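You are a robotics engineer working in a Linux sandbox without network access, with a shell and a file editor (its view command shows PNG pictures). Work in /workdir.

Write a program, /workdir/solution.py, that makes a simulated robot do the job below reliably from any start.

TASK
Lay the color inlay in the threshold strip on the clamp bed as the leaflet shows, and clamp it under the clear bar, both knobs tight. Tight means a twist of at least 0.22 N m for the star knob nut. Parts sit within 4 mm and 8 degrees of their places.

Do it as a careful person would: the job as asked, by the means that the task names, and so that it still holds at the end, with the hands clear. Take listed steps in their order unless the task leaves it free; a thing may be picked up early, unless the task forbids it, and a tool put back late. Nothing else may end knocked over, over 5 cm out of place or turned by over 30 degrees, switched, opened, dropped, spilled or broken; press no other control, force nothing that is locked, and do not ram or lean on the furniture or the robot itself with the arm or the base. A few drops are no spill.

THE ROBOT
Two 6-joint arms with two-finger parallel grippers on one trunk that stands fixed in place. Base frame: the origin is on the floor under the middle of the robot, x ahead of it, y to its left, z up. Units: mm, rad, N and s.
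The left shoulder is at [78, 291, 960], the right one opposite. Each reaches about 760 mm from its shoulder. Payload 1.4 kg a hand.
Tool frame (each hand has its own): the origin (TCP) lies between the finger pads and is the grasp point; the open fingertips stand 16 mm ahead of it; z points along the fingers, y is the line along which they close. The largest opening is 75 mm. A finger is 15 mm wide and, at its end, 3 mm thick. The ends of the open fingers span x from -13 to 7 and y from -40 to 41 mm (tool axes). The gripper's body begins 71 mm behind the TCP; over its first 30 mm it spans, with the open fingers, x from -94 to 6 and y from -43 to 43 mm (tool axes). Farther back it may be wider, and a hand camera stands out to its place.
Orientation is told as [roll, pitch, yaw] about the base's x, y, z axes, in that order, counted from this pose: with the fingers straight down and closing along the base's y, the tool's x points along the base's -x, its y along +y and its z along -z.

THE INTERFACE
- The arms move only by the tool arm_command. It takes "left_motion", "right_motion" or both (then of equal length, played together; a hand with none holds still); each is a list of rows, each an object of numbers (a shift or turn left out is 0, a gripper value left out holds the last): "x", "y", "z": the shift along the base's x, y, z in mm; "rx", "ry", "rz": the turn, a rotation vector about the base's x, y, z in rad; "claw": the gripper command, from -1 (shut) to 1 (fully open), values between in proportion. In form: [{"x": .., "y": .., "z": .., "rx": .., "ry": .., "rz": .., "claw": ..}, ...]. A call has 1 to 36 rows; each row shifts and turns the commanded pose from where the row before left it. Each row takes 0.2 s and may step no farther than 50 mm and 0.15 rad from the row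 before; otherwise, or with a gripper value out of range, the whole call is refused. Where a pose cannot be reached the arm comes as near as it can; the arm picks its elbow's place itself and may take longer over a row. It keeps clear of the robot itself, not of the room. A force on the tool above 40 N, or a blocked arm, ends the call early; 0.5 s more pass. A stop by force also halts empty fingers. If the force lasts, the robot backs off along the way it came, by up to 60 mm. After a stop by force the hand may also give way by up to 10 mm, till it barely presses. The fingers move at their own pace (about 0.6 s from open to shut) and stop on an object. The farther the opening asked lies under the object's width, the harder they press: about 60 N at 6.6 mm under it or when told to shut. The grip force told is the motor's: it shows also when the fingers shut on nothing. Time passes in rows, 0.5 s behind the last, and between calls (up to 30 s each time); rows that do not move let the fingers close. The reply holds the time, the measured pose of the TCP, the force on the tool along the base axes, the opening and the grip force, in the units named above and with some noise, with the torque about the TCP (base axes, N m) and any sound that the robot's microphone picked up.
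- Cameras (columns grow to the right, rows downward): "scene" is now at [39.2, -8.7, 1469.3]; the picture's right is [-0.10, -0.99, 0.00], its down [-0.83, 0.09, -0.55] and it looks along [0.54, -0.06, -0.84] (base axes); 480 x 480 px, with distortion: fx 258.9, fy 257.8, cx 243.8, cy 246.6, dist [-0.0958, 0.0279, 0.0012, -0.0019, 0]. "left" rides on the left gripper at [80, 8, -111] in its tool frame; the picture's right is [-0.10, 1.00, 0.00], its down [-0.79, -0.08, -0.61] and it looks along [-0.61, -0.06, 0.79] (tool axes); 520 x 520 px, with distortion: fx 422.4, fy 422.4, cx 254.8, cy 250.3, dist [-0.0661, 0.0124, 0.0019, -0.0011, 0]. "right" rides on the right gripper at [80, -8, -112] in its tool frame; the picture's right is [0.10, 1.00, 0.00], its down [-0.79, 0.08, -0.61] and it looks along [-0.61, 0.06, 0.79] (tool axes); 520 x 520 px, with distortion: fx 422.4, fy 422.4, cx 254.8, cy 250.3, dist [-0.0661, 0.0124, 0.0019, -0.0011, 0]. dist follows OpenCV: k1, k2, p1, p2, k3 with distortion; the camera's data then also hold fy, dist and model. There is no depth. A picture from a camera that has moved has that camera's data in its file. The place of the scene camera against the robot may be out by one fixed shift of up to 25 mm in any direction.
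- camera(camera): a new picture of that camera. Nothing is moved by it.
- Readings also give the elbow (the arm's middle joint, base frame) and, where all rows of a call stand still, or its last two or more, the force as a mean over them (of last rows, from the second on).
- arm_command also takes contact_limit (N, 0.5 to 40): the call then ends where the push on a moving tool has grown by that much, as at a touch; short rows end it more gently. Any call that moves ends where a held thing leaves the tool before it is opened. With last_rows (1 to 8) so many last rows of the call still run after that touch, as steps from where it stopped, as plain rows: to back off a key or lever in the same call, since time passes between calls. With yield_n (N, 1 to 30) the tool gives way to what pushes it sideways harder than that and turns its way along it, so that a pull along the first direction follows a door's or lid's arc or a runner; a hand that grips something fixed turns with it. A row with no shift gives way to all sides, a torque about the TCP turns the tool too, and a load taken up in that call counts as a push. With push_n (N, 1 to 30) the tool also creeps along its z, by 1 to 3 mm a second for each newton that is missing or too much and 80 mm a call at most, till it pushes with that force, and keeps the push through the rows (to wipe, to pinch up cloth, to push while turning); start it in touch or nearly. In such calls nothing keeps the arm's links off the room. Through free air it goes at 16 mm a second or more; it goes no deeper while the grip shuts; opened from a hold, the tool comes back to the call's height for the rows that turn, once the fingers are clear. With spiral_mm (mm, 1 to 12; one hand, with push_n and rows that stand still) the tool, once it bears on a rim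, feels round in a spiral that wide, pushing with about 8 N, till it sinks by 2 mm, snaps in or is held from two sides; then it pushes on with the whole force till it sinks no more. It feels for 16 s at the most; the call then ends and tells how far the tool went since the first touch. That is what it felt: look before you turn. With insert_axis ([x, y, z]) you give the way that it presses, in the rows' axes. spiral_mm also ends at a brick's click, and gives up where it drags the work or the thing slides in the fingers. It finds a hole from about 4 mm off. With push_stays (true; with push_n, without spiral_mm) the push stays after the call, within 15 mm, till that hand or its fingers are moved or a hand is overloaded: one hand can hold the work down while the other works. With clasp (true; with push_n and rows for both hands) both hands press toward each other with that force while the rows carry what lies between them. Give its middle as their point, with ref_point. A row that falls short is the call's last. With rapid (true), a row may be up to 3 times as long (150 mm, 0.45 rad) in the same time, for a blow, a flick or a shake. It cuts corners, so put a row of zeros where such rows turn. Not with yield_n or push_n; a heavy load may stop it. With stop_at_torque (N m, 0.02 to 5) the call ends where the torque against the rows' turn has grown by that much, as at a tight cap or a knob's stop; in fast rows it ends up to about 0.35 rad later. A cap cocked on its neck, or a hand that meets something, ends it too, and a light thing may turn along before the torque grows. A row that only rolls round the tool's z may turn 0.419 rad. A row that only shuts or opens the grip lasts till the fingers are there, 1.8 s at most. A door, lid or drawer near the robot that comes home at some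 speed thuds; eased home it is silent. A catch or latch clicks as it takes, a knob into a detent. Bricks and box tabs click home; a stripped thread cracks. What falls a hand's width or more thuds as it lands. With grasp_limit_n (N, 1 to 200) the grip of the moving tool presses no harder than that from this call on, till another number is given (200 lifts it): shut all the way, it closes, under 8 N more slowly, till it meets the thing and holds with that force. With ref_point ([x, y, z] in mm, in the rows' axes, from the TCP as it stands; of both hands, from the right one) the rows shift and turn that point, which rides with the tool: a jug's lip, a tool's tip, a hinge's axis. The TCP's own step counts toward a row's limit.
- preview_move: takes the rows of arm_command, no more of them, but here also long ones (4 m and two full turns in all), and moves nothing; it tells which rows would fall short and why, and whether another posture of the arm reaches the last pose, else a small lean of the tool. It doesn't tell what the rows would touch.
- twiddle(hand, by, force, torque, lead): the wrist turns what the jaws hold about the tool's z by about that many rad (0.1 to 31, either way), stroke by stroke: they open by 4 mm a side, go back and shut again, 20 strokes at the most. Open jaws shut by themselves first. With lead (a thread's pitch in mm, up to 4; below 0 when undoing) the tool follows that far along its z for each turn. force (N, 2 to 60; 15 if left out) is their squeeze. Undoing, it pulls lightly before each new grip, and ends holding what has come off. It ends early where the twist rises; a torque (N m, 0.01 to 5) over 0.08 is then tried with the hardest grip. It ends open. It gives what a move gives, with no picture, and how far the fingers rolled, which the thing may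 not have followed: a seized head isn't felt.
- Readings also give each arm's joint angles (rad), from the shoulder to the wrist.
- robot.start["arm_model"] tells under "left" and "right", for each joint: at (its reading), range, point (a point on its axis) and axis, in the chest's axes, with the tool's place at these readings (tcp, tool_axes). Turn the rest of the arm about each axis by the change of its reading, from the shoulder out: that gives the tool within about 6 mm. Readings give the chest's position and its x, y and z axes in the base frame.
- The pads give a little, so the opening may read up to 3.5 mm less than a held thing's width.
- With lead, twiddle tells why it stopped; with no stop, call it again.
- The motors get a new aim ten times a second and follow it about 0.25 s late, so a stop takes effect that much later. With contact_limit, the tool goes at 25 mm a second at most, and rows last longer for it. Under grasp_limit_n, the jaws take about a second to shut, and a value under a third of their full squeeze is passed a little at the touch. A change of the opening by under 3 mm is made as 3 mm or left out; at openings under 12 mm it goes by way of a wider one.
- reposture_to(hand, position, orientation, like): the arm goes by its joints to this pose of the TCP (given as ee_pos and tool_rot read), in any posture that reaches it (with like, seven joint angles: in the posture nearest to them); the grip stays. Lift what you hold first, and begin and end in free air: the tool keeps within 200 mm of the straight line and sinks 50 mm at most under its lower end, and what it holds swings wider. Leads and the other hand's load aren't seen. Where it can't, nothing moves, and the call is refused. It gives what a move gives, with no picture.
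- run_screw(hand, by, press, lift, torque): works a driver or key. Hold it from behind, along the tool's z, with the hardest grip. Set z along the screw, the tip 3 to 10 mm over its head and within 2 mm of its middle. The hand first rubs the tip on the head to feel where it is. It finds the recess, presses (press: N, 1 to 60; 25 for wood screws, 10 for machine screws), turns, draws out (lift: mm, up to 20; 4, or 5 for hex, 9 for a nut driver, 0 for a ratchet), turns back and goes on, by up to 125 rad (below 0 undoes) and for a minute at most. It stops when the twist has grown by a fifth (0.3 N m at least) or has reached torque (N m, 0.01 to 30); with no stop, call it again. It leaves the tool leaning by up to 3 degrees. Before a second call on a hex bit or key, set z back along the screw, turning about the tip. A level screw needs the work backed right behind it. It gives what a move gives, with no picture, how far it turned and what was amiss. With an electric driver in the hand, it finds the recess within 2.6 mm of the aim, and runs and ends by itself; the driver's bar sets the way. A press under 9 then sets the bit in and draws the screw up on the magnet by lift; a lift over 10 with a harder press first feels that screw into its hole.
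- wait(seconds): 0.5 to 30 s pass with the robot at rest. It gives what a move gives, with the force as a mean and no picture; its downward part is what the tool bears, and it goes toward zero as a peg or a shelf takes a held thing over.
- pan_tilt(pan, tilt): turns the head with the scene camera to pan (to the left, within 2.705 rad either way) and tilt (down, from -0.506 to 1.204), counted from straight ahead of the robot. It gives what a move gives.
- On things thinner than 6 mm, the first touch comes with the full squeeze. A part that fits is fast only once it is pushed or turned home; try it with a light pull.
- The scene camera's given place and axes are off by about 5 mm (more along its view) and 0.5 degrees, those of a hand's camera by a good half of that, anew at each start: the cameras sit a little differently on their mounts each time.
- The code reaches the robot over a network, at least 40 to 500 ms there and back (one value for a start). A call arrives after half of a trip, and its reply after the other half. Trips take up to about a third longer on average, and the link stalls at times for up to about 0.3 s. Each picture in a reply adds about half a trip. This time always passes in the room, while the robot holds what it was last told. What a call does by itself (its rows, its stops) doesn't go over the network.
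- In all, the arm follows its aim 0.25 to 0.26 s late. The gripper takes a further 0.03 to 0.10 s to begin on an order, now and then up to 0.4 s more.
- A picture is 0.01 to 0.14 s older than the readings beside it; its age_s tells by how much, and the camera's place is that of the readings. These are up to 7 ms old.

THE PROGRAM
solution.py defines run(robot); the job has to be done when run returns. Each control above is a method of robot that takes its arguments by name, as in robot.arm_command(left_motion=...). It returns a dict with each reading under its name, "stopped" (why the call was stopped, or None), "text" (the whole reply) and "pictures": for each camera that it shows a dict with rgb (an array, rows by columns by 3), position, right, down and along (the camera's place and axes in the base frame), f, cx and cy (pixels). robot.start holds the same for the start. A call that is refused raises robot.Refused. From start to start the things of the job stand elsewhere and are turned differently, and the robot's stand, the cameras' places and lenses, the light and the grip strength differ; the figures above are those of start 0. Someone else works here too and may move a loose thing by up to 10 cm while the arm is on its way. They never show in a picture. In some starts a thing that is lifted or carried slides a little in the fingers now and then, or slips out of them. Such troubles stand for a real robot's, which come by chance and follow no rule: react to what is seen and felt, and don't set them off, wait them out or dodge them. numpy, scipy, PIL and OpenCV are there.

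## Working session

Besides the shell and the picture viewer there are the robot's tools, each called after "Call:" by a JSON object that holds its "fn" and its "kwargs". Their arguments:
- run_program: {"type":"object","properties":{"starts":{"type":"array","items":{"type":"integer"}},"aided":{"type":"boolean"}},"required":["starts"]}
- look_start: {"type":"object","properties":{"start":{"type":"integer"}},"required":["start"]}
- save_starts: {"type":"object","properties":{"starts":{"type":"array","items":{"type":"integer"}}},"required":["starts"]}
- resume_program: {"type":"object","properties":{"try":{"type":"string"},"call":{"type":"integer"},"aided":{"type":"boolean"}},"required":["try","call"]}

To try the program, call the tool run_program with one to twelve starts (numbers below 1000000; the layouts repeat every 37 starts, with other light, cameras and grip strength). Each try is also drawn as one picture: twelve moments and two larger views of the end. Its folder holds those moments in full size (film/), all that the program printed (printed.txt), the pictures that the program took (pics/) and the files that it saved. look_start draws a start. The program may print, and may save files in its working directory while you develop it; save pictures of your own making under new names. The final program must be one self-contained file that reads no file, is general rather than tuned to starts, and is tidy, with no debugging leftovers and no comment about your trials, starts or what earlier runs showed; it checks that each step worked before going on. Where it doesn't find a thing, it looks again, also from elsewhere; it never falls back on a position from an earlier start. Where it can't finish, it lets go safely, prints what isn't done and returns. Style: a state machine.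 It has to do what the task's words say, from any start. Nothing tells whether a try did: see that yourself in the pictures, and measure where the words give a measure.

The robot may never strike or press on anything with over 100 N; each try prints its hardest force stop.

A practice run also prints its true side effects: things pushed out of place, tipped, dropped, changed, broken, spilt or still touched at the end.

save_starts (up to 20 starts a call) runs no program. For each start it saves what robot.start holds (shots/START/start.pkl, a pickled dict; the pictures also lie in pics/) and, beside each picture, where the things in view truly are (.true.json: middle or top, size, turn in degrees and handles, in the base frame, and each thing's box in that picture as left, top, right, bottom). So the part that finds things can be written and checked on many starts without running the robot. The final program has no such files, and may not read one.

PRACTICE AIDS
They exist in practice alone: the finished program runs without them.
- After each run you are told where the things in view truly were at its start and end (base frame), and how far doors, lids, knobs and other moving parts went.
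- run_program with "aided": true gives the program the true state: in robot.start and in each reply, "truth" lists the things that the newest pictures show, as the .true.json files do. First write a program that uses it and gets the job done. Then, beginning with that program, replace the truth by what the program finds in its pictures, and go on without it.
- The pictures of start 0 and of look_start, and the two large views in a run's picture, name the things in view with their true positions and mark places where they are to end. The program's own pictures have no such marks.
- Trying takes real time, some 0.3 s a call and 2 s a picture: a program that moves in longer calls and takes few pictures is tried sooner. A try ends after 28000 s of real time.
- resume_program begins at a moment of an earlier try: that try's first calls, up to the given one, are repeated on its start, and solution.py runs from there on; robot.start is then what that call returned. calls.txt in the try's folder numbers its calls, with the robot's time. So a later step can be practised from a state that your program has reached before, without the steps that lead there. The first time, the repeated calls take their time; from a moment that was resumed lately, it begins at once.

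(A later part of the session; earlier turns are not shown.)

Call:
{"fn": "run_program", "kwargs": {"starts": [62,158,38,39,40,43,48,51,52,53,54,55]}}

```text
start 62: the program ran to its end; ended at 2898 s after 1194 calls; force stops 0; side effects: none; picture: runs/046_start62/film.png
truly, at the start (base frame, mm): grooved threshold strip middle [275.0, -37.0, 758.0], turned 92.0 degrees; blue inlay piece middle [301.0, 189.0, 758.0], turned 160.0 degrees; blue inlay piece middle [362.0, -422.0, 758.0], turned -24.0 degrees; brown inlay piece middle [272.0, -457.0, 758.0], turned 160.0 degrees; brown inlay piece middle [415.0, -323.0, 758.0], turned -121.0 degrees; green inlay piece middle [548.0, -274.0, 758.0], turned -159.0 degrees; green inlay piece middle [364.0, 193.0, 758.0], turned 8.0 degrees; pink inlay piece middle [266.0, 285.0, 758.0], turned -118.0 degrees; pink inlay piece middle [436.0, 252.0, 758.0], turned 66.0 degrees; black inlay piece middle [530.0, -332.0, 758.0], turned 34.0 degrees; clear pressure bar middle [517.0, -70.0, 758.0], turned -90.0 degrees; star knob nut middle [362.0, 387.0, 751.0], turned -172.0 degrees; star knob nut middle [290.0, -518.0, 751.0], turned -77.0 degrees; inlay clamp bed middle [417.0, -70.0, 782.0], turned -90.0 degrees; inlay parts board middle [397.0, -70.0, 746.0], turned -90.0 degrees
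truly, at the end (base frame, mm): grooved threshold strip middle [417.0, -69.0, 778.0], turned 90.0 degrees; blue inlay piece middle [417.0, -57.0, 787.0], turned 89.0 degrees; blue inlay piece middle [417.0, -83.0, 787.0], turned 89.0 degrees; brown inlay piece middle [417.0, -107.0, 787.0], turned -90.0 degrees; brown inlay piece middle [417.0, -31.0, 787.0], turned 90.0 degrees; green inlay piece middle [417.0, -130.0, 787.0], turned -90.0 degrees; green inlay piece middle [417.0, -8.0, 787.0], turned 90.0 degrees; pink inlay piece middle [417.0, -154.0, 787.0], turned 90.0 degrees; pink inlay piece middle [417.0, 16.0, 787.0], turned -90.0 degrees; black inlay piece middle [417.0, 36.0, 787.0], turned 90.0 degrees; black inlay piece middle [417.0, -175.0, 787.0], turned -90.0 degrees; clear pressure bar middle [418.0, -69.0, 799.0], turned -90.0 degrees; star knob nut middle [417.0, 82.0, 817.0], turned -54.0 degrees; star knob nut middle [417.0, -222.0, 817.0], turned -102.0 degrees; towel middle [583.0, 455.0, 763.0], its own corners [[664.0, 477.0, 761.0], [506.0, 523.0, 745.0], [493.0, 442.0, 745.0], [663.0, 393.0, 779.0]], 23% lying open; towel tub middle [582.0, 458.0, 770.0], turned -90.0 degrees
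The inlay is laid and clamped.

start 158: the program ran to its end; ended at 2879 s after 1287 calls; force stops 0; side effects: none; picture: runs/046_start158/film.png
truly, at the start (base frame, mm): grooved threshold strip middle [452.0, -20.0, 758.0], turned -90.0 degrees; blue inlay piece middle [381.0, -411.0, 752.0], turned 38.0 degrees; brown inlay piece middle [416.0, -292.0, 758.0], turned 12.0 degrees; brown inlay piece middle [563.0, -347.0, 758.0], turned -117.0 degrees; green inlay piece middle [425.0, -220.0, 758.0], turned 163.0 degrees; green inlay piece middle [604.0, 277.0, 758.0], turned -134.0 degrees; pink inlay piece middle [491.0, 348.0, 758.0], turned -49.0 degrees; pink inlay piece middle [429.0, 324.0, 758.0], turned -101.0 degrees; black inlay piece middle [426.0, 210.0, 758.0], turned -118.0 degrees; black inlay piece middle [521.0, -445.0, 746.0], turned -170.0 degrees; clear pressure bar middle [726.0, -6.0, 755.0], turned 105.0 degrees; star knob nut middle [601.0, 205.0, 763.0], turned -102.0 degrees; star knob nut middle [568.0, -265.0, 763.0], turned 110.0 degrees; inlay parts board middle [547.0, -20.0, 746.0], turned -90.0 degrees; inlay clamp bed middle [567.0, -20.0, 782.0], turned -90.0 degrees
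truly, at the end (base frame, mm): grooved threshold strip middle [565.0, -20.0, 778.0], turned -90.0 degrees; blue inlay piece middle [565.0, -6.0, 787.0], turned -90.0 degrees; blue inlay piece middle [565.0, -31.0, 787.0], turned -91.0 degrees; brown inlay piece middle [565.0, 18.0, 787.0], turned 90.0 degrees; brown inlay piece middle [565.0, -55.0, 787.0], turned -91.0 degrees; green inlay piece middle [566.0, -81.0, 787.0], turned -90.0 degrees; green inlay piece middle [565.0, 41.0, 787.0], turned 90.0 degrees; pink inlay piece middle [565.0, -105.0, 787.0], turned -90.0 degrees; pink inlay piece middle [565.0, 65.0, 787.0], turned 90.0 degrees; black inlay piece middle [566.0, 85.0, 787.0], turned 90.0 degrees; black inlay piece middle [565.0, -125.0, 787.0], turned -90.0 degrees; clear pressure bar middle [566.0, -21.0, 799.0], turned 90.0 degrees; star knob nut middle [566.0, 132.0, 817.0], turned -173.0 degrees; star knob nut middle [565.0, -172.0, 817.0], turned -66.0 degrees
The inlay is laid and clamped.

start 38: the program ran to its end; ended at 2442 s after 948 calls; force stops 0; side effects: none; picture: runs/046_start38/film.png
truly, at the start (base frame, mm): grooved threshold strip middle [402.0, -20.0, 758.0], turned -90.0 degrees; blue inlay piece middle [387.0, 210.0, 758.0], turned -80.0 degrees; blue inlay piece middle [432.0, -434.0, 746.0], turned -71.0 degrees; brown inlay piece middle [360.0, -247.0, 758.0], turned -89.0 degrees; brown inlay piece middle [599.0, -347.0, 758.0], turned 49.0 degrees; green inlay piece middle [342.0, -468.0, 746.0], turned 159.0 degrees; green inlay piece middle [375.0, 334.0, 758.0], turned 130.0 degrees; pink inlay piece middle [536.0, 308.0, 758.0], turned 97.0 degrees; pink inlay piece middle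 [533.0, 389.0, 754.0], turned 162.0 degrees; black inlay piece middle [468.0, 282.0, 758.0], turned -149.0 degrees; black inlay piece middle [524.0, -378.0, 758.0], turned 14.0 degrees; clear pressure bar middle [647.0, -54.0, 758.0], turned 96.0 degrees; star knob nut middle [575.0, 247.0, 763.0], turned -70.0 degrees; star knob nut middle [361.0, -410.0, 763.0], turned -15.0 degrees; inlay clamp bed middle [517.0, -20.0, 782.0], turned -90.0 degrees; inlay parts board middle [497.0, -20.0, 746.0], turned -90.0 degrees
truly, at the end (base frame, mm): grooved threshold strip middle [516.0, -19.0, 778.0], turned -90.0 degrees; blue inlay piece middle [517.0, -7.0, 787.0], turned -90.0 degrees; blue inlay piece middle [517.0, -33.0, 787.0], turned 88.0 degrees; brown inlay piece middle [517.0, 19.0, 787.0], turned 90.0 degrees; brown inlay piece middle [516.0, -57.0, 787.0], turned -91.0 degrees; green inlay piece middle [516.0, -81.0, 787.0], turned -90.0 degrees; green inlay piece middle [516.0, 42.0, 787.0], turned 90.0 degrees; pink inlay piece middle [517.0, 66.0, 787.0], turned -90.0 degrees; pink inlay piece middle [516.0, -104.0, 787.0], turned -90.0 degrees; black inlay piece middle [517.0, 86.0, 787.0], turned 90.0 degrees; black inlay piece middle [516.0, -125.0, 787.0], turned -90.0 degrees; clear pressure bar middle [517.0, -20.0, 799.0], turned -90.0 degrees; star knob nut middle [517.0, 133.0, 817.0], turned -170.0 degrees; star knob nut middle [516.0, -171.0, 817.0], turned -169.0 degrees
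The inlay is laid and clamped.

start 39: the program ran to its end; ended at 2292 s after 1023 calls; force stops 1, the hardest at 40 N; side effects: none; picture: runs/046_start39/film.png
truly, at the start (base frame, mm): grooved threshold strip middle [412.0, 105.0, 758.0], turned -96.0 degrees; blue inlay piece middle [351.0, 319.0, 758.0], turned -73.0 degrees; blue inlay piece middle [608.0, -272.0, 758.0], turned -97.0 degrees; brown inlay piece middle [579.0, -188.0, 758.0], turned -12.0 degrees; brown inlay piece middle [497.0, -355.0, 758.0], turned 19.0 degrees; green inlay piece middle [557.0, -331.0, 758.0], turned 53.0 degrees; green inlay piece middle [466.0, 402.0, 758.0], turned 37.0 degrees; pink inlay piece middle [543.0, 356.0, 758.0], turned -110.0 degrees; black inlay piece middle [377.0, 415.0, 758.0], turned -156.0 degrees; black inlay piece middle [334.0, -199.0, 754.0], turned 102.0 degrees; clear pressure bar middle [710.0, -48.0, 746.0], turned -90.0 degrees; star knob nut middle [422.0, 287.0, 763.0], turned -52.0 degrees; star knob nut middle [509.0, -200.0, 763.0], turned -18.0 degrees; inlay parts board middle [497.0, 30.0, 746.0], turned -90.0 degrees; inlay clamp bed middle [517.0, 30.0, 782.0], turned -90.0 degrees
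truly, at the end (base frame, mm): grooved threshold strip middle [516.0, 31.0, 778.0], turned 90.0 degrees; blue inlay piece middle [516.0, 43.0, 787.0], turned -91.0 degrees; blue inlay piece middle [516.0, 18.0, 787.0], turned 89.0 degrees; brown inlay piece middle [516.0, 68.0, 787.0], turned 90.0 degrees; brown inlay piece middle [516.0, -7.0, 787.0], turned -91.0 degrees; green inlay piece middle [516.0, -30.0, 787.0], turned -90.0 degrees; green inlay piece middle [516.0, 92.0, 787.0], turned 90.0 degrees; pink inlay piece middle [517.0, -54.0, 787.0], turned 90.0 degrees; pink inlay piece middle [516.0, 115.0, 787.0], turned 90.0 degrees; black inlay piece middle [516.0, 136.0, 787.0], turned 90.0 degrees; black inlay piece middle [516.0, -75.0, 787.0], turned -90.0 degrees; clear pressure bar middle [517.0, 31.0, 799.0], turned 90.0 degrees; star knob nut middle [517.0, 183.0, 817.0], turned -144.0 degrees; star knob nut middle [516.0, -121.0, 817.0], turned -95.0 degrees; folded crew t-shirt middle [521.0, -759.0, 769.0], turned -89.0 degrees
The inlay is laid and clamped.

start 40: the program ran to its end; ended at 2387 s after 963 calls; force stops 0; side effects: none; picture: runs/046_start40/film.png
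truly, at the start (base frame, mm): grooved threshold strip middle [412.0, 17.0, 758.0], turned -84.0 degrees; blue inlay piece middle [410.0, 364.0, 758.0], turned 11.0 degrees; blue inlay piece middle [355.0, -270.0, 758.0], turned 155.0 degrees; brown inlay piece middle [663.0, -234.0, 754.0], turned 70.0 degrees; brown inlay piece middle [521.0, -328.0, 758.0], turned 164.0 degrees; green inlay piece middle [603.0, -234.0, 758.0], turned -179.0 degrees; green inlay piece middle [518.0, 287.0, 758.0], turned -10.0 degrees; pink inlay piece middle [360.0, 221.0, 758.0], turned -121.0 degrees; pink inlay piece middle [593.0, 329.0, 758.0], turned -125.0 degrees; black inlay piece middle [483.0, 369.0, 758.0], turned -25.0 degrees; black inlay piece middle [453.0, -382.0, 758.0], turned 48.0 degrees; clear pressure bar middle [617.0, -20.0, 758.0], turned -90.0 degrees; star knob nut middle [447.0, 211.0, 763.0], turned 169.0 degrees; star knob nut middle [587.0, -305.0, 763.0], turned -172.0 degrees; inlay clamp bed middle [517.0, -20.0, 782.0], turned -90.0 degrees; inlay parts board middle [497.0, -20.0, 746.0], turned -90.0 degrees
truly, at the end (base frame, mm): grooved threshold strip middle [516.0, -19.0, 778.0], turned -90.0 degrees; blue inlay piece middle [517.0, -31.0, 787.0], turned -91.0 degrees; blue inlay piece middle [516.0, -7.0, 787.0], turned -90.0 degrees; brown inlay piece middle [517.0, 19.0, 787.0], turned -90.0 degrees; brown inlay piece middle [516.0, -57.0, 787.0], turned -91.0 degrees; green inlay piece middle [517.0, -80.0, 787.0], turned -90.0 degrees; green inlay piece middle [516.0, 42.0, 787.0], turned 90.0 degrees; pink inlay piece middle [516.0, 66.0, 787.0], turned 90.0 degrees; pink inlay piece middle [516.0, -104.0, 787.0], turned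 90.0 degrees; black inlay piece middle [517.0, 86.0, 787.0], turned 90.0 degrees; black inlay piece middle [516.0, -124.0, 787.0], turned -90.0 degrees; clear pressure bar middle [518.0, -19.0, 799.0], turned -90.0 degrees; star knob nut middle [517.0, 133.0, 817.0], turned 81.0 degrees; star knob nut middle [516.0, -171.0, 817.0], turned 41.0 degrees
The inlay is laid and clamped.

start 43: the program ran to its end; ended at 2630 s after 1273 calls; force stops 0; side effects: none; picture: runs/046_start43/film.png
truly, at the start (base frame, mm): grooved threshold strip middle [452.0, 30.0, 758.0], turned -90.0 degrees; blue inlay piece middle [430.0, 375.0, 758.0], turned -132.0 degrees; blue inlay piece middle [400.0, -427.0, 746.0], turned 162.0 degrees; brown inlay piece middle [401.0, -356.0, 758.0], turned -15.0 degrees; brown inlay piece middle [460.0, -197.0, 758.0], turned 125.0 degrees; green inlay piece middle [654.0, -247.0, 758.0], turned 116.0 degrees; green inlay piece middle [572.0, 364.0, 758.0], turned -101.0 degrees; pink inlay piece middle [389.0, 313.0, 758.0], turned -48.0 degrees; pink inlay piece middle [631.0, 401.0, 758.0], turned 31.0 degrees; black inlay piece middle [505.0, 448.0, 755.0], turned 33.0 degrees; black inlay piece middle [470.0, -271.0, 758.0], turned -119.0 degrees; clear pressure bar middle [685.0, -4.0, 758.0], turned -95.0 degrees; star knob nut middle [646.0, 335.0, 763.0], turned -101.0 degrees; star knob nut middle [474.0, -420.0, 751.0], turned -8.0 degrees
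truly, at the end (base frame, mm): grooved threshold strip middle [567.0, 31.0, 778.0], turned -90.0 degrees; blue inlay piece middle [566.0, 44.0, 787.0], turned -91.0 degrees; blue inlay piece middle [566.0, 18.0, 787.0], turned -90.0 degrees; brown inlay piece middle [567.0, -7.0, 787.0], turned -90.0 degrees; brown inlay piece middle [567.0, 68.0, 787.0], turned 90.0 degrees; green inlay piece middle [567.0, -31.0, 787.0], turned -90.0 degrees; green inlay piece middle [566.0, 92.0, 787.0], turned 90.0 degrees; pink inlay piece middle [566.0, 115.0, 787.0], turned 90.0 degrees; pink inlay piece middle [567.0, -54.0, 787.0], turned -90.0 degrees; black inlay piece middle [567.0, 136.0, 787.0], turned 90.0 degrees; black inlay piece middle [566.0, -75.0, 787.0], turned -90.0 degrees; clear pressure bar middle [568.0, 29.0, 800.0], turned -90.0 degrees; star knob nut middle [567.0, 182.0, 817.0], turned -27.0 degrees; star knob nut middle [567.0, -122.0, 817.0], turned 169.0 degrees
The inlay is laid and clamped.

start 48: the program ran to its end; ended at 2157 s after 876 calls; force stops 0; side effects: none; picture: runs/046_start48/film.png
truly, at the start (base frame, mm): grooved threshold strip middle [395.0, 93.0, 758.0], turned 76.0 degrees; blue inlay piece middle [398.0, 320.0, 758.0], turned -31.0 degrees; blue inlay piece middle [603.0, -121.0, 758.0], turned 154.0 degrees; brown inlay piece middle [448.0, -294.0, 758.0], turned 149.0 degrees; green inlay piece middle [375.0, -122.0, 758.0], turned -111.0 degrees; green inlay piece middle [354.0, 384.0, 758.0], turned -24.0 degrees; pink inlay piece middle [608.0, 408.0, 758.0], turned -98.0 degrees; pink inlay piece middle [355.0, 442.0, 758.0], turned -90.0 degrees; black inlay piece middle [433.0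, 434.0, 758.0], turned 170.0 degrees; black inlay piece middle [382.0, -180.0, 758.0], turned 35.0 degrees; clear pressure bar middle [613.0, 189.0, 758.0], turned 85.0 degrees; star knob nut middle [522.0, 387.0, 763.0], turned -45.0 degrees; inlay parts board middle [497.0, 80.0, 746.0], turned -90.0 degrees; inlay clamp bed middle [517.0, 80.0, 782.0], turned -90.0 degrees
truly, at the end (base frame, mm): grooved threshold strip middle [516.0, 80.0, 778.0], turned 90.0 degrees; blue inlay piece middle [517.0, 93.0, 787.0], turned 89.0 degrees; blue inlay piece middle [516.0, 67.0, 787.0], turned -91.0 degrees; brown inlay piece middle [517.0, 118.0, 787.0], turned 90.0 degrees; brown inlay piece middle [516.0, 42.0, 787.0], turned -90.0 degrees; green inlay piece middle [517.0, 19.0, 787.0], turned -90.0 degrees; green inlay piece middle [516.0, 142.0, 787.0], turned 90.0 degrees; pink inlay piece middle [516.0, 165.0, 787.0], turned -90.0 degrees; pink inlay piece middle [517.0, -5.0, 787.0], turned 90.0 degrees; black inlay piece middle [517.0, 186.0, 787.0], turned 90.0 degrees; black inlay piece middle [516.0, -25.0, 787.0], turned -90.0 degrees; clear pressure bar middle [518.0, 80.0, 799.0], turned 90.0 degrees; star knob nut middle [517.0, 232.0, 817.0], turned 141.0 degrees; star knob nut middle [516.0, -72.0, 817.0], turned -101.0 degrees; folded crew t-shirt middle [521.0, -709.0, 769.0], turned -89.0 degrees; folded crew t-shirt middle [538.0, -704.0, 749.0], turned -91.0 degrees
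The inlay is laid and clamped.

start 51: the program ran to its end; ended at 2145 s after 913 calls; force stops 0; side effects: none; picture: runs/046_start51/film.png
truly, at the start (base frame, mm): grooved threshold strip middle [295.0, 23.0, 758.0], turned -85.0 degrees; blue inlay piece middle [337.0, 210.0, 758.0], turned -80.0 degrees; blue inlay piece middle [417.0, -409.0, 758.0], turned 131.0 degrees; brown inlay piece middle [370.0, -333.0, 758.0], turned -25.0 degrees; brown inlay piece middle [502.0, -356.0, 758.0], turned 56.0 degrees; green inlay piece middle [348.0, -434.0, 746.0], turned 106.0 degrees; green inlay piece middle [506.0, 341.0, 758.0], turned -12.0 degrees; pink inlay piece middle [410.0, 224.0, 758.0], turned -143.0 degrees; pink inlay piece middle [352.0, 331.0, 758.0], turned -155.0 degrees; black inlay piece middle [401.0, 393.0, 752.0], turned 178.0 degrees; black inlay piece middle [585.0, -306.0, 758.0], turned -88.0 degrees; clear pressure bar middle [612.0, -22.0, 755.0], turned 85.0 degrees; star knob nut middle [524.0, 217.0, 763.0], turned 46.0 degrees; star knob nut middle [310.0, -303.0, 763.0], turned -98.0 degrees; inlay clamp bed middle [467.0, -20.0, 782.0], turned -90.0 degrees; inlay parts board middle [447.0, -20.0, 746.0], turned -90.0 degrees
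truly, at the end (base frame, mm): grooved threshold strip middle [467.0, -19.0, 778.0], turned -90.0 degrees; blue inlay piece middle [468.0, -6.0, 787.0], turned -91.0 degrees; blue inlay piece middle [467.0, -30.0, 787.0], turned -90.0 degrees; brown inlay piece middle [468.0, 19.0, 787.0], turned 90.0 degrees; brown inlay piece middle [468.0, -57.0, 787.0], turned -89.0 degrees; green inlay piece middle [468.0, -81.0, 787.0], turned -90.0 degrees; green inlay piece middle [467.0, 42.0, 787.0], turned 90.0 degrees; pink inlay piece middle [467.0, 66.0, 787.0], turned 90.0 degrees; pink inlay piece middle [468.0, -104.0, 787.0], turned 90.0 degrees; black inlay piece middle [467.0, 86.0, 787.0], turned 90.0 degrees; black inlay piece middle [467.0, -125.0, 787.0], turned -90.0 degrees; clear pressure bar middle [468.0, -19.0, 799.0], turned 90.0 degrees; star knob nut middle [467.0, 133.0, 817.0], turned -38.0 degrees; star knob nut middle [468.0, -171.0, 817.0], turned 85.0 degrees; folded crew t-shirt middle [471.0, -809.0, 769.0], turned -89.0 degrees
The inlay is laid and clamped.

start 52: the program ran to its end; ended at 2034 s after 888 calls; force stops 0; side effects: none; picture: runs/046_start52/film.png
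truly, at the start (base frame, mm): grooved threshold strip middle [381.0, 64.0, 758.0], turned 86.0 degrees; blue inlay piece middle [393.0, 304.0, 758.0], turned -63.0 degrees; blue inlay piece middle [494.0, -334.0, 758.0], turned -52.0 degrees; brown inlay piece middle [649.0, -193.0, 758.0], turned 57.0 degrees; brown inlay piece middle [329.0, -208.0, 752.0], turned 43.0 degrees; green inlay piece middle [584.0, -277.0, 758.0], turned -137.0 degrees; green inlay piece middle [360.0, 384.0, 758.0], turned -24.0 degrees; pink inlay piece middle [387.0, 448.0, 752.0], turned 10.0 degrees; pink inlay piece middle [524.0, 412.0, 758.0], turned -25.0 degrees; black inlay piece middle [479.0, 325.0, 758.0], turned 145.0 degrees; black inlay piece middle [411.0, -376.0, 756.0], turned 61.0 degrees; clear pressure bar middle [617.0, 30.0, 758.0], turned -90.0 degrees; star knob nut middle [549.0, 343.0, 763.0], turned -76.0 degrees; star knob nut middle [411.0, -192.0, 763.0], turned -71.0 degrees; inlay clamp bed middle [517.0, 30.0, 782.0], turned -90.0 degrees; inlay parts board middle [497.0, 30.0, 746.0], turned -90.0 degrees
truly, at the end (base frame, mm): grooved threshold strip middle [516.0, 30.0, 778.0], turned -90.0 degrees; blue inlay piece middle [516.0, 42.0, 787.0], turned -91.0 degrees; blue inlay piece middle [516.0, 17.0, 787.0], turned 89.0 degrees; brown inlay piece middle [516.0, 68.0, 787.0], turned 90.0 degrees; brown inlay piece middle [516.0, -7.0, 787.0], turned -90.0 degrees; green inlay piece middle [517.0, -31.0, 787.0], turned -90.0 degrees; green inlay piece middle [516.0, 92.0, 787.0], turned 90.0 degrees; pink inlay piece middle [516.0, -54.0, 787.0], turned -90.0 degrees; pink inlay piece middle [516.0, 115.0, 787.0], turned -90.0 degrees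; black inlay piece middle [517.0, 136.0, 787.0], turned 90.0 degrees; black inlay piece middle [516.0, -75.0, 787.0], turned -90.0 degrees; clear pressure bar middle [518.0, 30.0, 799.0], turned 90.0 degrees; star knob nut middle [517.0, 182.0, 817.0], turned 96.0 degrees; star knob nut middle [516.0, -122.0, 817.0], turned -124.0 degrees; folded crew t-shirt middle [521.0, -759.0, 769.0], turned -89.0 degrees
The inlay is laid and clamped.

start 53: the program ran to its end; ended at 2878 s after 1152 calls; force stops 0; side effects: none; picture: runs/046_start53/film.png
truly, at the start (base frame, mm): grooved threshold strip middle [430.0, -68.0, 758.0], turned 110.0 degrees; blue inlay piece middle [650.0, 255.0, 758.0], turned 48.0 degrees; blue inlay piece middle [441.0, -413.0, 758.0], turned -71.0 degrees; brown inlay piece middle [649.0, -359.0, 758.0], turned -116.0 degrees; brown inlay piece middle [473.0, -527.0, 746.0], turned 9.0 degrees; green inlay piece middle [575.0, -384.0, 758.0], turned -66.0 degrees; green inlay piece middle [649.0, 183.0, 758.0], turned 103.0 degrees; pink inlay piece middle [580.0, 343.0, 746.0], turned -71.0 degrees; pink inlay piece middle [499.0, 213.0, 758.0], turned -53.0 degrees; black inlay piece middle [552.0, 282.0, 758.0], turned 101.0 degrees; black inlay piece middle [498.0, -362.0, 758.0], turned 59.0 degrees; clear pressure bar middle [667.0, -70.0, 758.0], turned -90.0 degrees; star knob nut middle [402.0, 287.0, 763.0], turned 53.0 degrees; star knob nut middle [536.0, -452.0, 763.0], turned 135.0 degrees
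truly, at the end (base frame, mm): grooved threshold strip middle [567.0, -69.0, 778.0], turned 90.0 degrees; blue inlay piece middle [567.0, -57.0, 787.0], turned 89.0 degrees; blue inlay piece middle [567.0, -83.0, 787.0], turned -91.0 degrees; brown inlay piece middle [567.0, -31.0, 787.0], turned 90.0 degrees; brown inlay piece middle [567.0, -107.0, 787.0], turned -91.0 degrees; green inlay piece middle [567.0, -130.0, 787.0], turned -90.0 degrees; green inlay piece middle [567.0, -8.0, 787.0], turned 90.0 degrees; pink inlay piece middle [567.0, -154.0, 787.0], turned 90.0 degrees; pink inlay piece middle [567.0, 16.0, 787.0], turned 90.0 degrees; black inlay piece middle [568.0, 36.0, 787.0], turned 90.0 degrees; black inlay piece middle [567.0, -175.0, 787.0], turned -90.0 degrees; clear pressure bar middle [568.0, -71.0, 799.0], turned -90.0 degrees; star knob nut middle [567.0, 82.0, 817.0], turned -24.0 degrees; star knob nut middle [567.0, -222.0, 817.0], turned -41.0 degrees
The inlay is laid and clamped.

start 54: the program ran to its end; ended at 2180 s after 977 calls; force stops 0; side effects: none; picture: runs/046_start54/film.png
truly, at the start (base frame, mm): grooved threshold strip middle [402.0, 30.0, 758.0], turned -90.0 degrees; blue inlay piece middle [639.0, -224.0, 758.0], turned -55.0 degrees; brown inlay piece middle [578.0, -256.0, 758.0], turned 167.0 degrees; brown inlay piece middle [320.0, -301.0, 750.0], turned 133.0 degrees; green inlay piece middle [517.0, -213.0, 758.0], turned 121.0 degrees; green inlay piece middle [486.0, 287.0, 758.0], turned 31.0 degrees; pink inlay piece middle [347.0, 292.0, 758.0], turned -130.0 degrees; pink inlay piece middle [404.0, 260.0, 758.0], turned -75.0 degrees; black inlay piece middle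 [359.0, 388.0, 758.0], turned -132.0 degrees; black inlay piece middle [396.0, -220.0, 758.0], turned 75.0 degrees; clear pressure bar middle [617.0, 30.0, 758.0], turned -90.0 degrees; star knob nut middle [473.0, 373.0, 763.0], turned -41.0 degrees; star knob nut middle [486.0, -433.0, 751.0], turned -52.0 degrees; inlay clamp bed middle [517.0, 30.0, 782.0], turned -90.0 degrees; inlay parts board middle [497.0, 30.0, 746.0], turned -90.0 degrees
truly, at the end (base frame, mm): grooved threshold strip middle [516.0, 31.0, 778.0], turned 90.0 degrees; blue inlay piece middle [516.0, 17.0, 787.0], turned 90.0 degrees; blue inlay piece middle [516.0, 42.0, 787.0], turned 90.0 degrees; brown inlay piece middle [516.0, 69.0, 787.0], turned 90.0 degrees; brown inlay piece middle [516.0, -7.0, 787.0], turned -90.0 degrees; green inlay piece middle [516.0, -30.0, 787.0], turned -90.0 degrees; green inlay piece middle [516.0, 92.0, 787.0], turned 90.0 degrees; pink inlay piece middle [516.0, 116.0, 787.0], turned -90.0 degrees; pink inlay piece middle [516.0, -54.0, 787.0], turned -90.0 degrees; black inlay piece middle [517.0, 136.0, 787.0], turned 90.0 degrees; black inlay piece middle [516.0, -75.0, 787.0], turned -90.0 degrees; clear pressure bar middle [517.0, 31.0, 799.0], turned 90.0 degrees; star knob nut middle [517.0, 182.0, 817.0], turned 157.0 degrees; star knob nut middle [516.0, -122.0, 817.0], turned -171.0 degrees; folded crew t-shirt middle [521.0, -759.0, 769.0], turned -89.0 degrees
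The inlay is laid and clamped.

start 55: the program ran to its end; ended at 2197 s after 1043 calls; force stops 0; side effects: none; picture: runs/046_start55/film.png
truly, at the start (base frame, mm): grooved threshold strip middle [299.0, 105.0, 758.0], turned -86.0 degrees; blue inlay piece middle [323.0, 453.0, 758.0], turned -41.0 degrees; blue inlay piece middle [622.0, -116.0, 746.0], turned -180.0 degrees; brown inlay piece middle [421.0, -349.0, 746.0], turned 169.0 degrees; brown inlay piece middle [316.0, -368.0, 746.0], turned -30.0 degrees; green inlay piece middle [533.0, -266.0, 758.0], turned -69.0 degrees; green inlay piece middle [407.0, 310.0, 758.0], turned -85.0 degrees; pink inlay piece middle [407.0, 375.0, 758.0], turned -90.0 degrees; pink inlay piece middle [307.0, 322.0, 758.0], turned -152.0 degrees; black inlay piece middle [551.0, 406.0, 758.0], turned 124.0 degrees; black inlay piece middle [493.0, -163.0, 758.0], turned -20.0 degrees; clear pressure bar middle [634.0, 78.0, 754.0], turned -74.0 degrees; star knob nut middle [477.0, 366.0, 763.0], turned -1.0 degrees; star knob nut middle [328.0, -301.0, 763.0], turned 162.0 degrees; inlay clamp bed middle [467.0, 80.0, 782.0], turned -90.0 degrees; inlay parts board middle [447.0, 80.0, 746.0], turned -90.0 degrees
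truly, at the end (base frame, mm): grooved threshold strip middle [467.0, 80.0, 778.0], turned -90.0 degrees; blue inlay piece middle [467.0, 68.0, 787.0], turned 89.0 degrees; blue inlay piece middle [467.0, 92.0, 787.0], turned -91.0 degrees; brown inlay piece middle [466.0, 118.0, 787.0], turned 90.0 degrees; brown inlay piece middle [466.0, 42.0, 787.0], turned -90.0 degrees; green inlay piece middle [467.0, 19.0, 787.0], turned -90.0 degrees; green inlay piece middle [466.0, 142.0, 787.0], turned 90.0 degrees; pink inlay piece middle [467.0, -5.0, 787.0], turned -90.0 degrees; pink inlay piece middle [466.0, 165.0, 787.0], turned 90.0 degrees; black inlay piece middle [467.0, 186.0, 787.0], turned 90.0 degrees; black inlay piece middle [466.0, -25.0, 787.0], turned -90.0 degrees; clear pressure bar middle [468.0, 81.0, 799.0], turned 90.0 degrees; star knob nut middle [467.0, 233.0, 817.0], turned -138.0 degrees; star knob nut middle [467.0, -71.0, 817.0], turned -108.0 degrees; folded crew t-shirt middle [471.0, -709.0, 769.0], turned -89.0 degrees; folded crew t-shirt middle [488.0, -704.0, 749.0], turned -91.0 degrees
The inlay is laid and clamped.
```

```bash
cd /workdir && for s in 62 158 38 39 40 43 48 51 52 53 54 55; do echo "== $s"; grep -hE "SETBACK|STOPPED|CRASH|TEXT|SOUND" runs/046_start$s/dbg.txt | grep -v "torque" | cut -c1-150 | sort | uniq -c | sort -rn | head -8; done; echo; grep -nE "brown" runs/046_start40/dbg.txt | cut -c1-170 | head -50; ls runs/046_start40
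```

```text
== 62
      4 SETBACK a move was cut short
      2 SETBACK something is in the way of the right hand
      1 SETBACK the bar does not go down in its place
      1    TEXT ['right hand out of reach, approached as far as the arm can: row 7 (row 7: the arm would meet the other arm; short by 3.0 mm and 0.0 rad)']
      1    TEXT ['right hand out of reach, approached as far as the arm can: row 4 (row 4: the arm would meet the other arm; short by 4.0 mm and 0.0 rad)']
      1    TEXT ['right hand out of reach, approached as far as the arm can: row 12 (row 12: the arm would meet the other arm; short by 4.0 mm and 0.0 rad)']
      1    TEXT ['right hand out of reach, approached as far as the arm can: row 1 (row 1: the arm would meet the other arm; short by 4.0 mm and 0.0 rad)']
== 158
      1 SETBACK the grip on the black piece missed
== 38
      1 SETBACK a move was stopped in row 10 (right hand): the held thing left the tool; the commanded pose is now the measured one
      1    STOPPED stopped in row 10 (right hand): the held thing left the tool; the commanded pose is now the measured one
== 39
      1 SETBACK a move was stopped in row 8 (left hand): the force on the tool passed its limit at 40 N (the readings are from after the stop); the commanded 
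      1    STOPPED stopped in row 8 (left hand): the force on the tool passed its limit at 40 N (the readings are from after the stop); the commanded pose is 
== 40
      1 SETBACK the grip on the brown piece missed
      1 SETBACK the brown piece does not sit in the hand as it should
== 43
      1 SETBACK something is in the way of the left hand
== 48
      2 SETBACK the grip on the bar missed
      1 SETBACK a move was stopped in row 10 (right hand): the held thing left the tool; the commanded pose is now the measured one
      1    STOPPED stopped in row 10 (right hand): the held thing left the tool; the commanded pose is now the measured one
== 51
== 52
      1 SETBACK the grip on the pink piece missed
      1 SETBACK the brown piece does not sit in the hand as it should
== 53
== 54
      1 SETBACK the strip is not where it was
== 55
      1 SETBACK the pink piece does not lie in its place
      1 SETBACK the black piece is not where it was
      1 SETBACK the bar does not go down in its place

26:  found brown piece 18.51 [   4.8 -308.4    6.1] -15.1 0.0
37:  found brown piece 12.03 [ 147.5 -215.2    1.3] -110.61 35.32
363:STATE FIND ('brown piece', 0) call 300 t=711 cpu=59 rss=237
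364:STATE TAKE ('brown piece', 0) call 300 t=711 cpu=59 rss=237
365:plan brown piece right 11.46 y-2 l-36 r12 [ 144.5 -222.4   14. ] 47.22
367:  found brown piece 12.02 [ 146.4 -214.4    1.4] -109.72 34.68
369:plan brown piece right 11.41 y-1 l-36 r12 [ 143.6 -221.6   14.2] 47.22
378:SETBACK the grip on the brown piece missed
379:STATE RECOVER ('brown piece', 0) call 315 t=747 cpu=61 rss=237
381:STATE CHOOSE ('brown piece', 0) call 318 t=752 cpu=61 rss=237
382:STATE FIND ('brown piece', 0) call 318 t=752 cpu=61 rss=237
383:STATE TAKE ('brown piece', 0) call 318 t=752 cpu=61 rss=237
384:plan brown piece right 13.4 y-1 l-36 r12 [ 143.6 -221.6   14.2] 47.22
386:  found brown piece 13.8 [ 167.2 -219.3    2.9] 91.98 90.0
388:plan brown piece right 11.15 y2 l-42 r12 [ 159.8 -225.1   12.1] 47.43
398:SETBACK the brown piece does not sit in the hand as it should
399:STATE RECOVER ('brown piece', 0) call 329 t=772 cpu=63 rss=237
407:  found brown piece 16.7 [-127.4  -48.6    6. ] 11.54 0.0
409:STATE CHOOSE ('brown piece', 0) call 343 t=802 cpu=64 rss=237
410:STATE FIND ('brown piece', 0) call 343 t=802 cpu=64 rss=237
411:STATE TAKE ('brown piece', 0) call 343 t=802 cpu=64 rss=237
412:plan brown piece left 1.9 y12 l-24 r0 [-130.5  -49.2   23.8] 41.6
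414:  found brown piece 18.9 [-127.   -48.2    6. ] 14.01 0.02
416:plan brown piece left 1.93 y14 l-24 r0 [-130.1  -48.9   23.8] 41.6
427:STATE LAY ('brown piece', 0) call 355 t=830 cpu=65 rss=237
443:STATE CHECK ('brown piece', 0) call 372 t=870 cpu=66 rss=237
447:STATE CHOOSE ('brown piece', 0) call 373 t=870 cpu=67 rss=237
448:STATE FIND ('brown piece', 1) call 373 t=870 cpu=67 rss=237
449:STATE TAKE ('brown piece', 1) call 373 t=870 cpu=67 rss=237
450:plan brown piece right 1.58 y-15 l-18 r0 [   2.9 -307.9   23.9] 41.6
452:  found brown piece 20.27 [   4.  -308.5    6.1] -16.07 0.0
454:plan brown piece right 1.49 y-16 l-18 r0 [   2.1 -307.9   23.9] 41.6
464:STATE LAY ('brown piece', 1) call 384 t=895 cpu=68 rss=237
480:STATE CHECK ('brown piece', 1) call 401 t=934 cpu=69 rss=237
484:STATE CHOOSE ('brown piece', 1) call 402 t=934 cpu=70 rss=237
calls.txt
dbg.txt
film
film.png
pics
printed.txt
snaps.pkl
solution.py
trace.pkl
views.pkl
```

View /workdir/runs/046_start40/film.png

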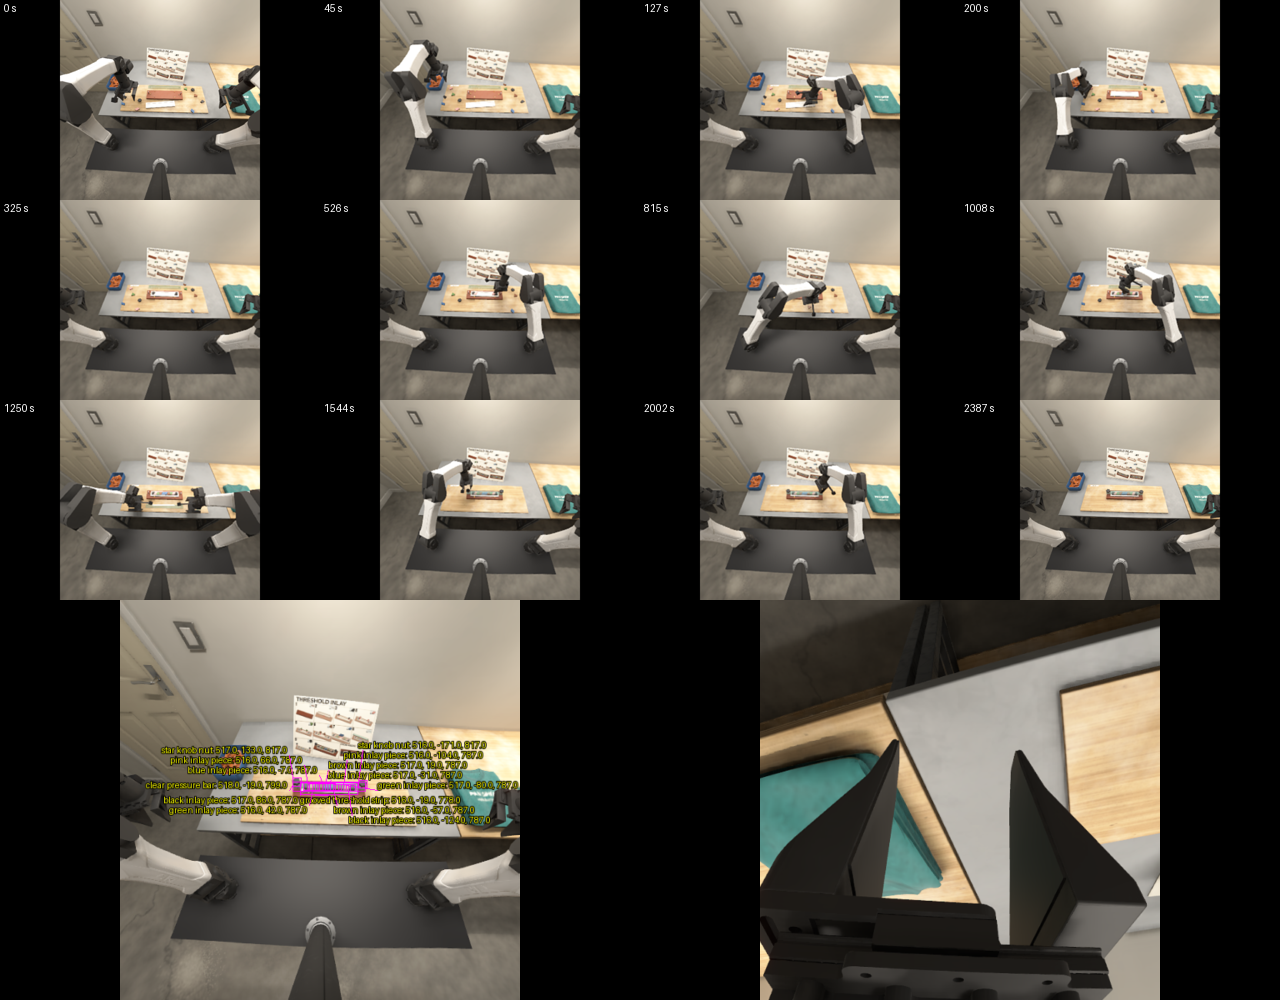

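```bash
cd /workdir && grep -nA8 "STATE INSPECT" runs/046_start40/dbg.txt | grep -E "look|STATE" | cut -c1-120; sed -n 365,408p runs/046_start40/dbg.txt | grep -v "^     move" | cut -c1-170; cat dev/crop.py | head -30; sed -n 12,40p dev/lib.py
```

```text
601:STATE INSPECT ('blue piece', 1) call 502 t=1155 cpu=81 rss=237
602-look 96 left (0.96, 239) at [-37.   61.3 127.5] moved [-0.9 -0.7  0.1  0.   0.1 -0.2]
609-look 97 right (0.94, 237) at [-22.5 -63.7 137.5] moved [-0.1 -0.4 -0.4 -0.1  0.   0. ]
plan brown piece right 11.46 y-2 l-36 r12 [ 144.5 -222.4   14. ] 47.22
look 66 right (0.91, 20) at [ 144.8 -228.9   65.2] moved [0. 0. 0. 0. 0. 0.]
  found brown piece 12.02 [ 146.4 -214.4    1.4] -109.72 34.68
  refit 1.0 38 [-1.2  0.7  0.2 -0.3  0.3  1.2] [(1.0, 38)]
plan brown piece right 11.41 y-1 l-36 r12 [ 143.6 -221.6   14.2] 47.22
     press [-0.5 -0.5 -0.3 -0.1  0.5 -0. ]
  at grip [-0.8 -0.4 -0.2 -0.1  0.6  0.1]
  closed 0.0 [-0.4 -0.6 -0.8  0.   0.6  0. ]
SETBACK the grip on the brown piece missed
STATE RECOVER ('brown piece', 0) call 315 t=747 cpu=61 rss=237
STATE CHOOSE ('brown piece', 0) call 318 t=752 cpu=61 rss=237
STATE FIND ('brown piece', 0) call 318 t=752 cpu=61 rss=237
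STATE TAKE ('brown piece', 0) call 318 t=752 cpu=61 rss=237
plan brown piece right 13.4 y-1 l-36 r12 [ 143.6 -221.6   14.2] 47.22
look 67 right (1.0, 22) at [ 144.6 -233.9   64.9] moved [0. 0. 0. 0. 0. 0.]
  found brown piece 13.8 [ 167.2 -219.3    2.9] 91.98 90.0
  refit 0.0 0 [0. 0. 0. 0. 0. 0.] [(1.0, 59)]
plan brown piece right 11.15 y2 l-42 r12 [ 159.8 -225.1   12.1] 47.43
     press [-0.7 -0.9 -2.   0.1  0.4 -0. ]
     press [ 1.1 -1.   0.4  0.1 -0.1  0.1]
  at grip [ 1.5 -1.2  0.6  0.1 -0.3  0.1]
  closed 27.6 [ 1.9 -1.   1.7  0.1 -0.3  0.1]
look 68 right (1.0, 22) at [ 160.2 -226.2   39.7] moved [0. 0. 0. 0. 0. 0.]
  held 0.21 6 moved [ 0.5 -1.7  0.  -7.6 -0.5  6.1] opening 24.4
SETBACK the brown piece does not sit in the hand as it should
STATE RECOVER ('brown piece', 0) call 329 t=772 cpu=63 rss=237
     press [-0.5  0.   0.3  0.   0.1  0. ]
stage 3.54 y-75 l28 r0 [-124.4  -56.    22.4] 19.71
look 69 right (0.98, 58) at [-122.1  -56.8   48.6] moved [ 0.3  0.   0.1 -0.  -0.   0. ]
     press [-0.5 -0.9 -0.3 -0.3  0.   0.1]
look 70 right (1.0, 42) at [-122.9  -57.2   63.6] moved [ 0.   0.  -0.1 -0.  -0.   0. ]
  found brown piece 16.7 [-127.4  -48.6    6. ] 11.54 0.0
  refit 0.18 6 [-0.4 -0.5  0.   0.  -0.2 -2.2] [(1.0, 34)]
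exec(open('/workdir/dev/lib.py').read())
V=loadviews(sys.argv[1]); pt=np.array(eval(sys.argv[3]),float); ims=[]
for i in eval(sys.argv[2]):
    v=V[i]; u,w=v.project(pt); sc=v.focal[0]/np.linalg.norm(v.T[:3,3]-pt); h=float(sys.argv[4])*sc if len(sys.argv)>4 else 40*sc
    M=np.array([[200/h,0,200-u*200/h],[0,200/h,200-w*200/h]])
    im=cv2.warpAffine(canvas(v),M,(400,400),flags=cv2.INTER_CUBIC)[::-1,::-1].copy()
    cv2.putText(im,f'{i} {v.name}',(5,390),0,.6,(255,0,0),2); ims.append(im)
tile(ims,3)
def loadtrace(folder):
    out=[]
    with open(folder+'/trace.pkl','rb') as f:
        while True:
            try: out.append(pickle.load(f))
            except EOFError: return out
def loadpic(path):
    p=json.load(open(path+'.json')); p['rgb']=cv2.imread(path+'.png')[:,:,::-1].copy(); return p
def loadviews(folder):
    out=[]
    with open(folder+'/views.pkl','rb') as f:
        while True:
            try: d=pickle.load(f)
            except EOFError: return out
            t=d['told']; v=View(dict(rgb=d['rgb'],f=d['focal'][0],fy=d['focal'][1],cx=d['centre'][0],cy=d['centre'][1],dist=d['dist'],position=t[:3,3],right=t[:3,0],down=t[:3,1],along=t[:3,2]),d['T'])
            v.free=np.unpackbits(d['free']).reshape(v.free.shape); v.d=d; v.name=d['name']; v.index=len(out); out.append(v)
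def canvas(view,s=1): return cv2.resize(view.image[:,:,::-1].clip(0,255).astype(np.uint8),None,fx=s,fy=s,interpolation=cv2.INTER_CUBIC)
def dots(im,px,s=1,col=(0,255,0),r=0):
    for u,v in px:
        if abs(u)<2000 and abs(v)<2000: cv2.circle(im,(int(round((u+.5)*s-.5)),int(round((v+.5)*s-.5))),r,col,-1)
def draw(im,v,solid,T,s=1,col=(0,255,0),creases=False):
    dots(im,v.project(apply(T,edge_points(solid,apply(inverse(T),v.T[:3,3]),creases)[0])),s,col)
def tile(ims,n,path='/tmp/m.png'):
    ims=list(ims)
    while len(ims)%n: ims.append(np.zeros_like(ims[0]))
    cv2.imwrite(path,np.vstack([np.hstack(ims[i:i+n]) for i in range(0,len(ims),n)]))
BEDS={0:(567,-70),1:(517,-20),2:(517,30),3:(517,-20),4:(417,-70),5:(517,80),6:(567,30),7:(567,-20),8:(467,-20),9:(567,-20),10:(567,-20),11:(517,80),12:(567,-70),13:(467,-120),14:(467,-20),15:(517,30),16:(567,-70),17:(517,30),18:(467,80),19:(517,-70)}
def truth(s):
    t=json.load(open(f'/workdir/shots/{s%37}/pics/000_scene.true.json'))['things']
```

```bash
cd /workdir && python3 dev/crop.py runs/046_start40 "[96,97]" "(0,0,41)" 75 && cp /tmp/m.png /tmp/m1.png; grep -nB25 -A6 "passed its limit" runs/046_start39/dbg.txt | grep -v "     move" | cut -c1-190 | tail -32
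```

```text
705-  lies 0.98 41 ratio 0.74 slide 0.12
706-  lies 0.95 40 ratio 0.89 slide -0.06
707-  lies 0.93 39 ratio 0.79 slide 0.31
708-  lies 0.98 41 ratio 0.61 slide 2.12
709-STATE CHOOSE None call 570 t=1183 cpu=85 rss=227
710-STATE FIND ('bar', 0) call 570 t=1183 cpu=85 rss=227
711-STATE FETCH ('bar', 0) call 570 t=1183 cpu=85 rss=227
712-clasp 2.36 [-147.4    0.     6.6] 24.0 ['y0 l0 r-40', 'y180 l0 r38']
713-look 109 left (0.96, 23) at [144.8 109.1  53. ] moved [0. 0. 0. 0. 0. 0.]
714-look 110 right (1.0, 20) at [ 152.6 -258.3   56.2] moved [0. 0. 0. 0. 0. 0.]
715-  way 1 0.82 68 0.15 [193.5 -77.5 -12.1] 0.03
718-     press [ 0.  -0.5  0.2 -0.   0.1  0. ]
720-     press [-0.3  0.5  0.6  0.  -0.  -0.2]
721-look 111 left (0.88, 15) at [185.4 105.    4.8] moved [0. 0. 0. 0. 0. 0.]
722-look 112 right (1.0, 17) at [ 185.8 -259.9    5.5] moved [0. 0. 0. 0. 0. 0.]
723-  way 1 0.98 91 0.34 [193.7 -78.5 -12.2] 0.06
724-  clasp [-1.6 -3.7  1.5 -1.1  0.2 -1. ] [ 1.5  5.9  4.   1.3 -0.6  0.9]
725-  clasp [ -6.7  -3.8 -11.5  -0.4   1.5  -0.9] [-5.2  6.3 -8.8  0.9  1.6  0.7]
726-  clasp [-5.4 -4.2 -9.3 -0.3  1.3 -0.8] [-4.4  6.  -7.6  0.8  1.2  0.6]
727-  clasp [-5.2 -4.6 -5.  -0.4  0.9 -0.7] [-2.9  3.8 -1.2  0.2  0.5  0.4]
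728-  clasp [-0.6 -2.   0.2 -0.2  0.1  0.1] [ 0.7  3.4  0.4  0.8 -0.2  0.2]
729-  clasp [-0.9 -1.7  0.  -0.2  0.4  0.2] [ 1.4  3.2  2.1  0.6  0.1 -0.1]
730:   STOPPED stopped in row 8 (left hand): the force on the tool passed its limit at 40 N (the readings are from after the stop); the commanded pose is now the measured one
731:SETBACK a move was stopped in row 8 (left hand): the force on the tool passed its limit at 40 N (the readings are from after the stop); the commanded pose is now the measured one
732-STATE RECOVER ('bar', 0) call 592 t=1252 cpu=89 rss=227
735-STATE CHOOSE ('bar', 0) call 604 t=1270 cpu=90 rss=227
736-STATE FIND ('bar', 0) call 604 t=1270 cpu=90 rss=227
737-look 113 left (0.87, 233) at [-236.3    6.5  250.3] moved [-0.3  0.3 -0.2  0.1  0.1 -0. ]
```

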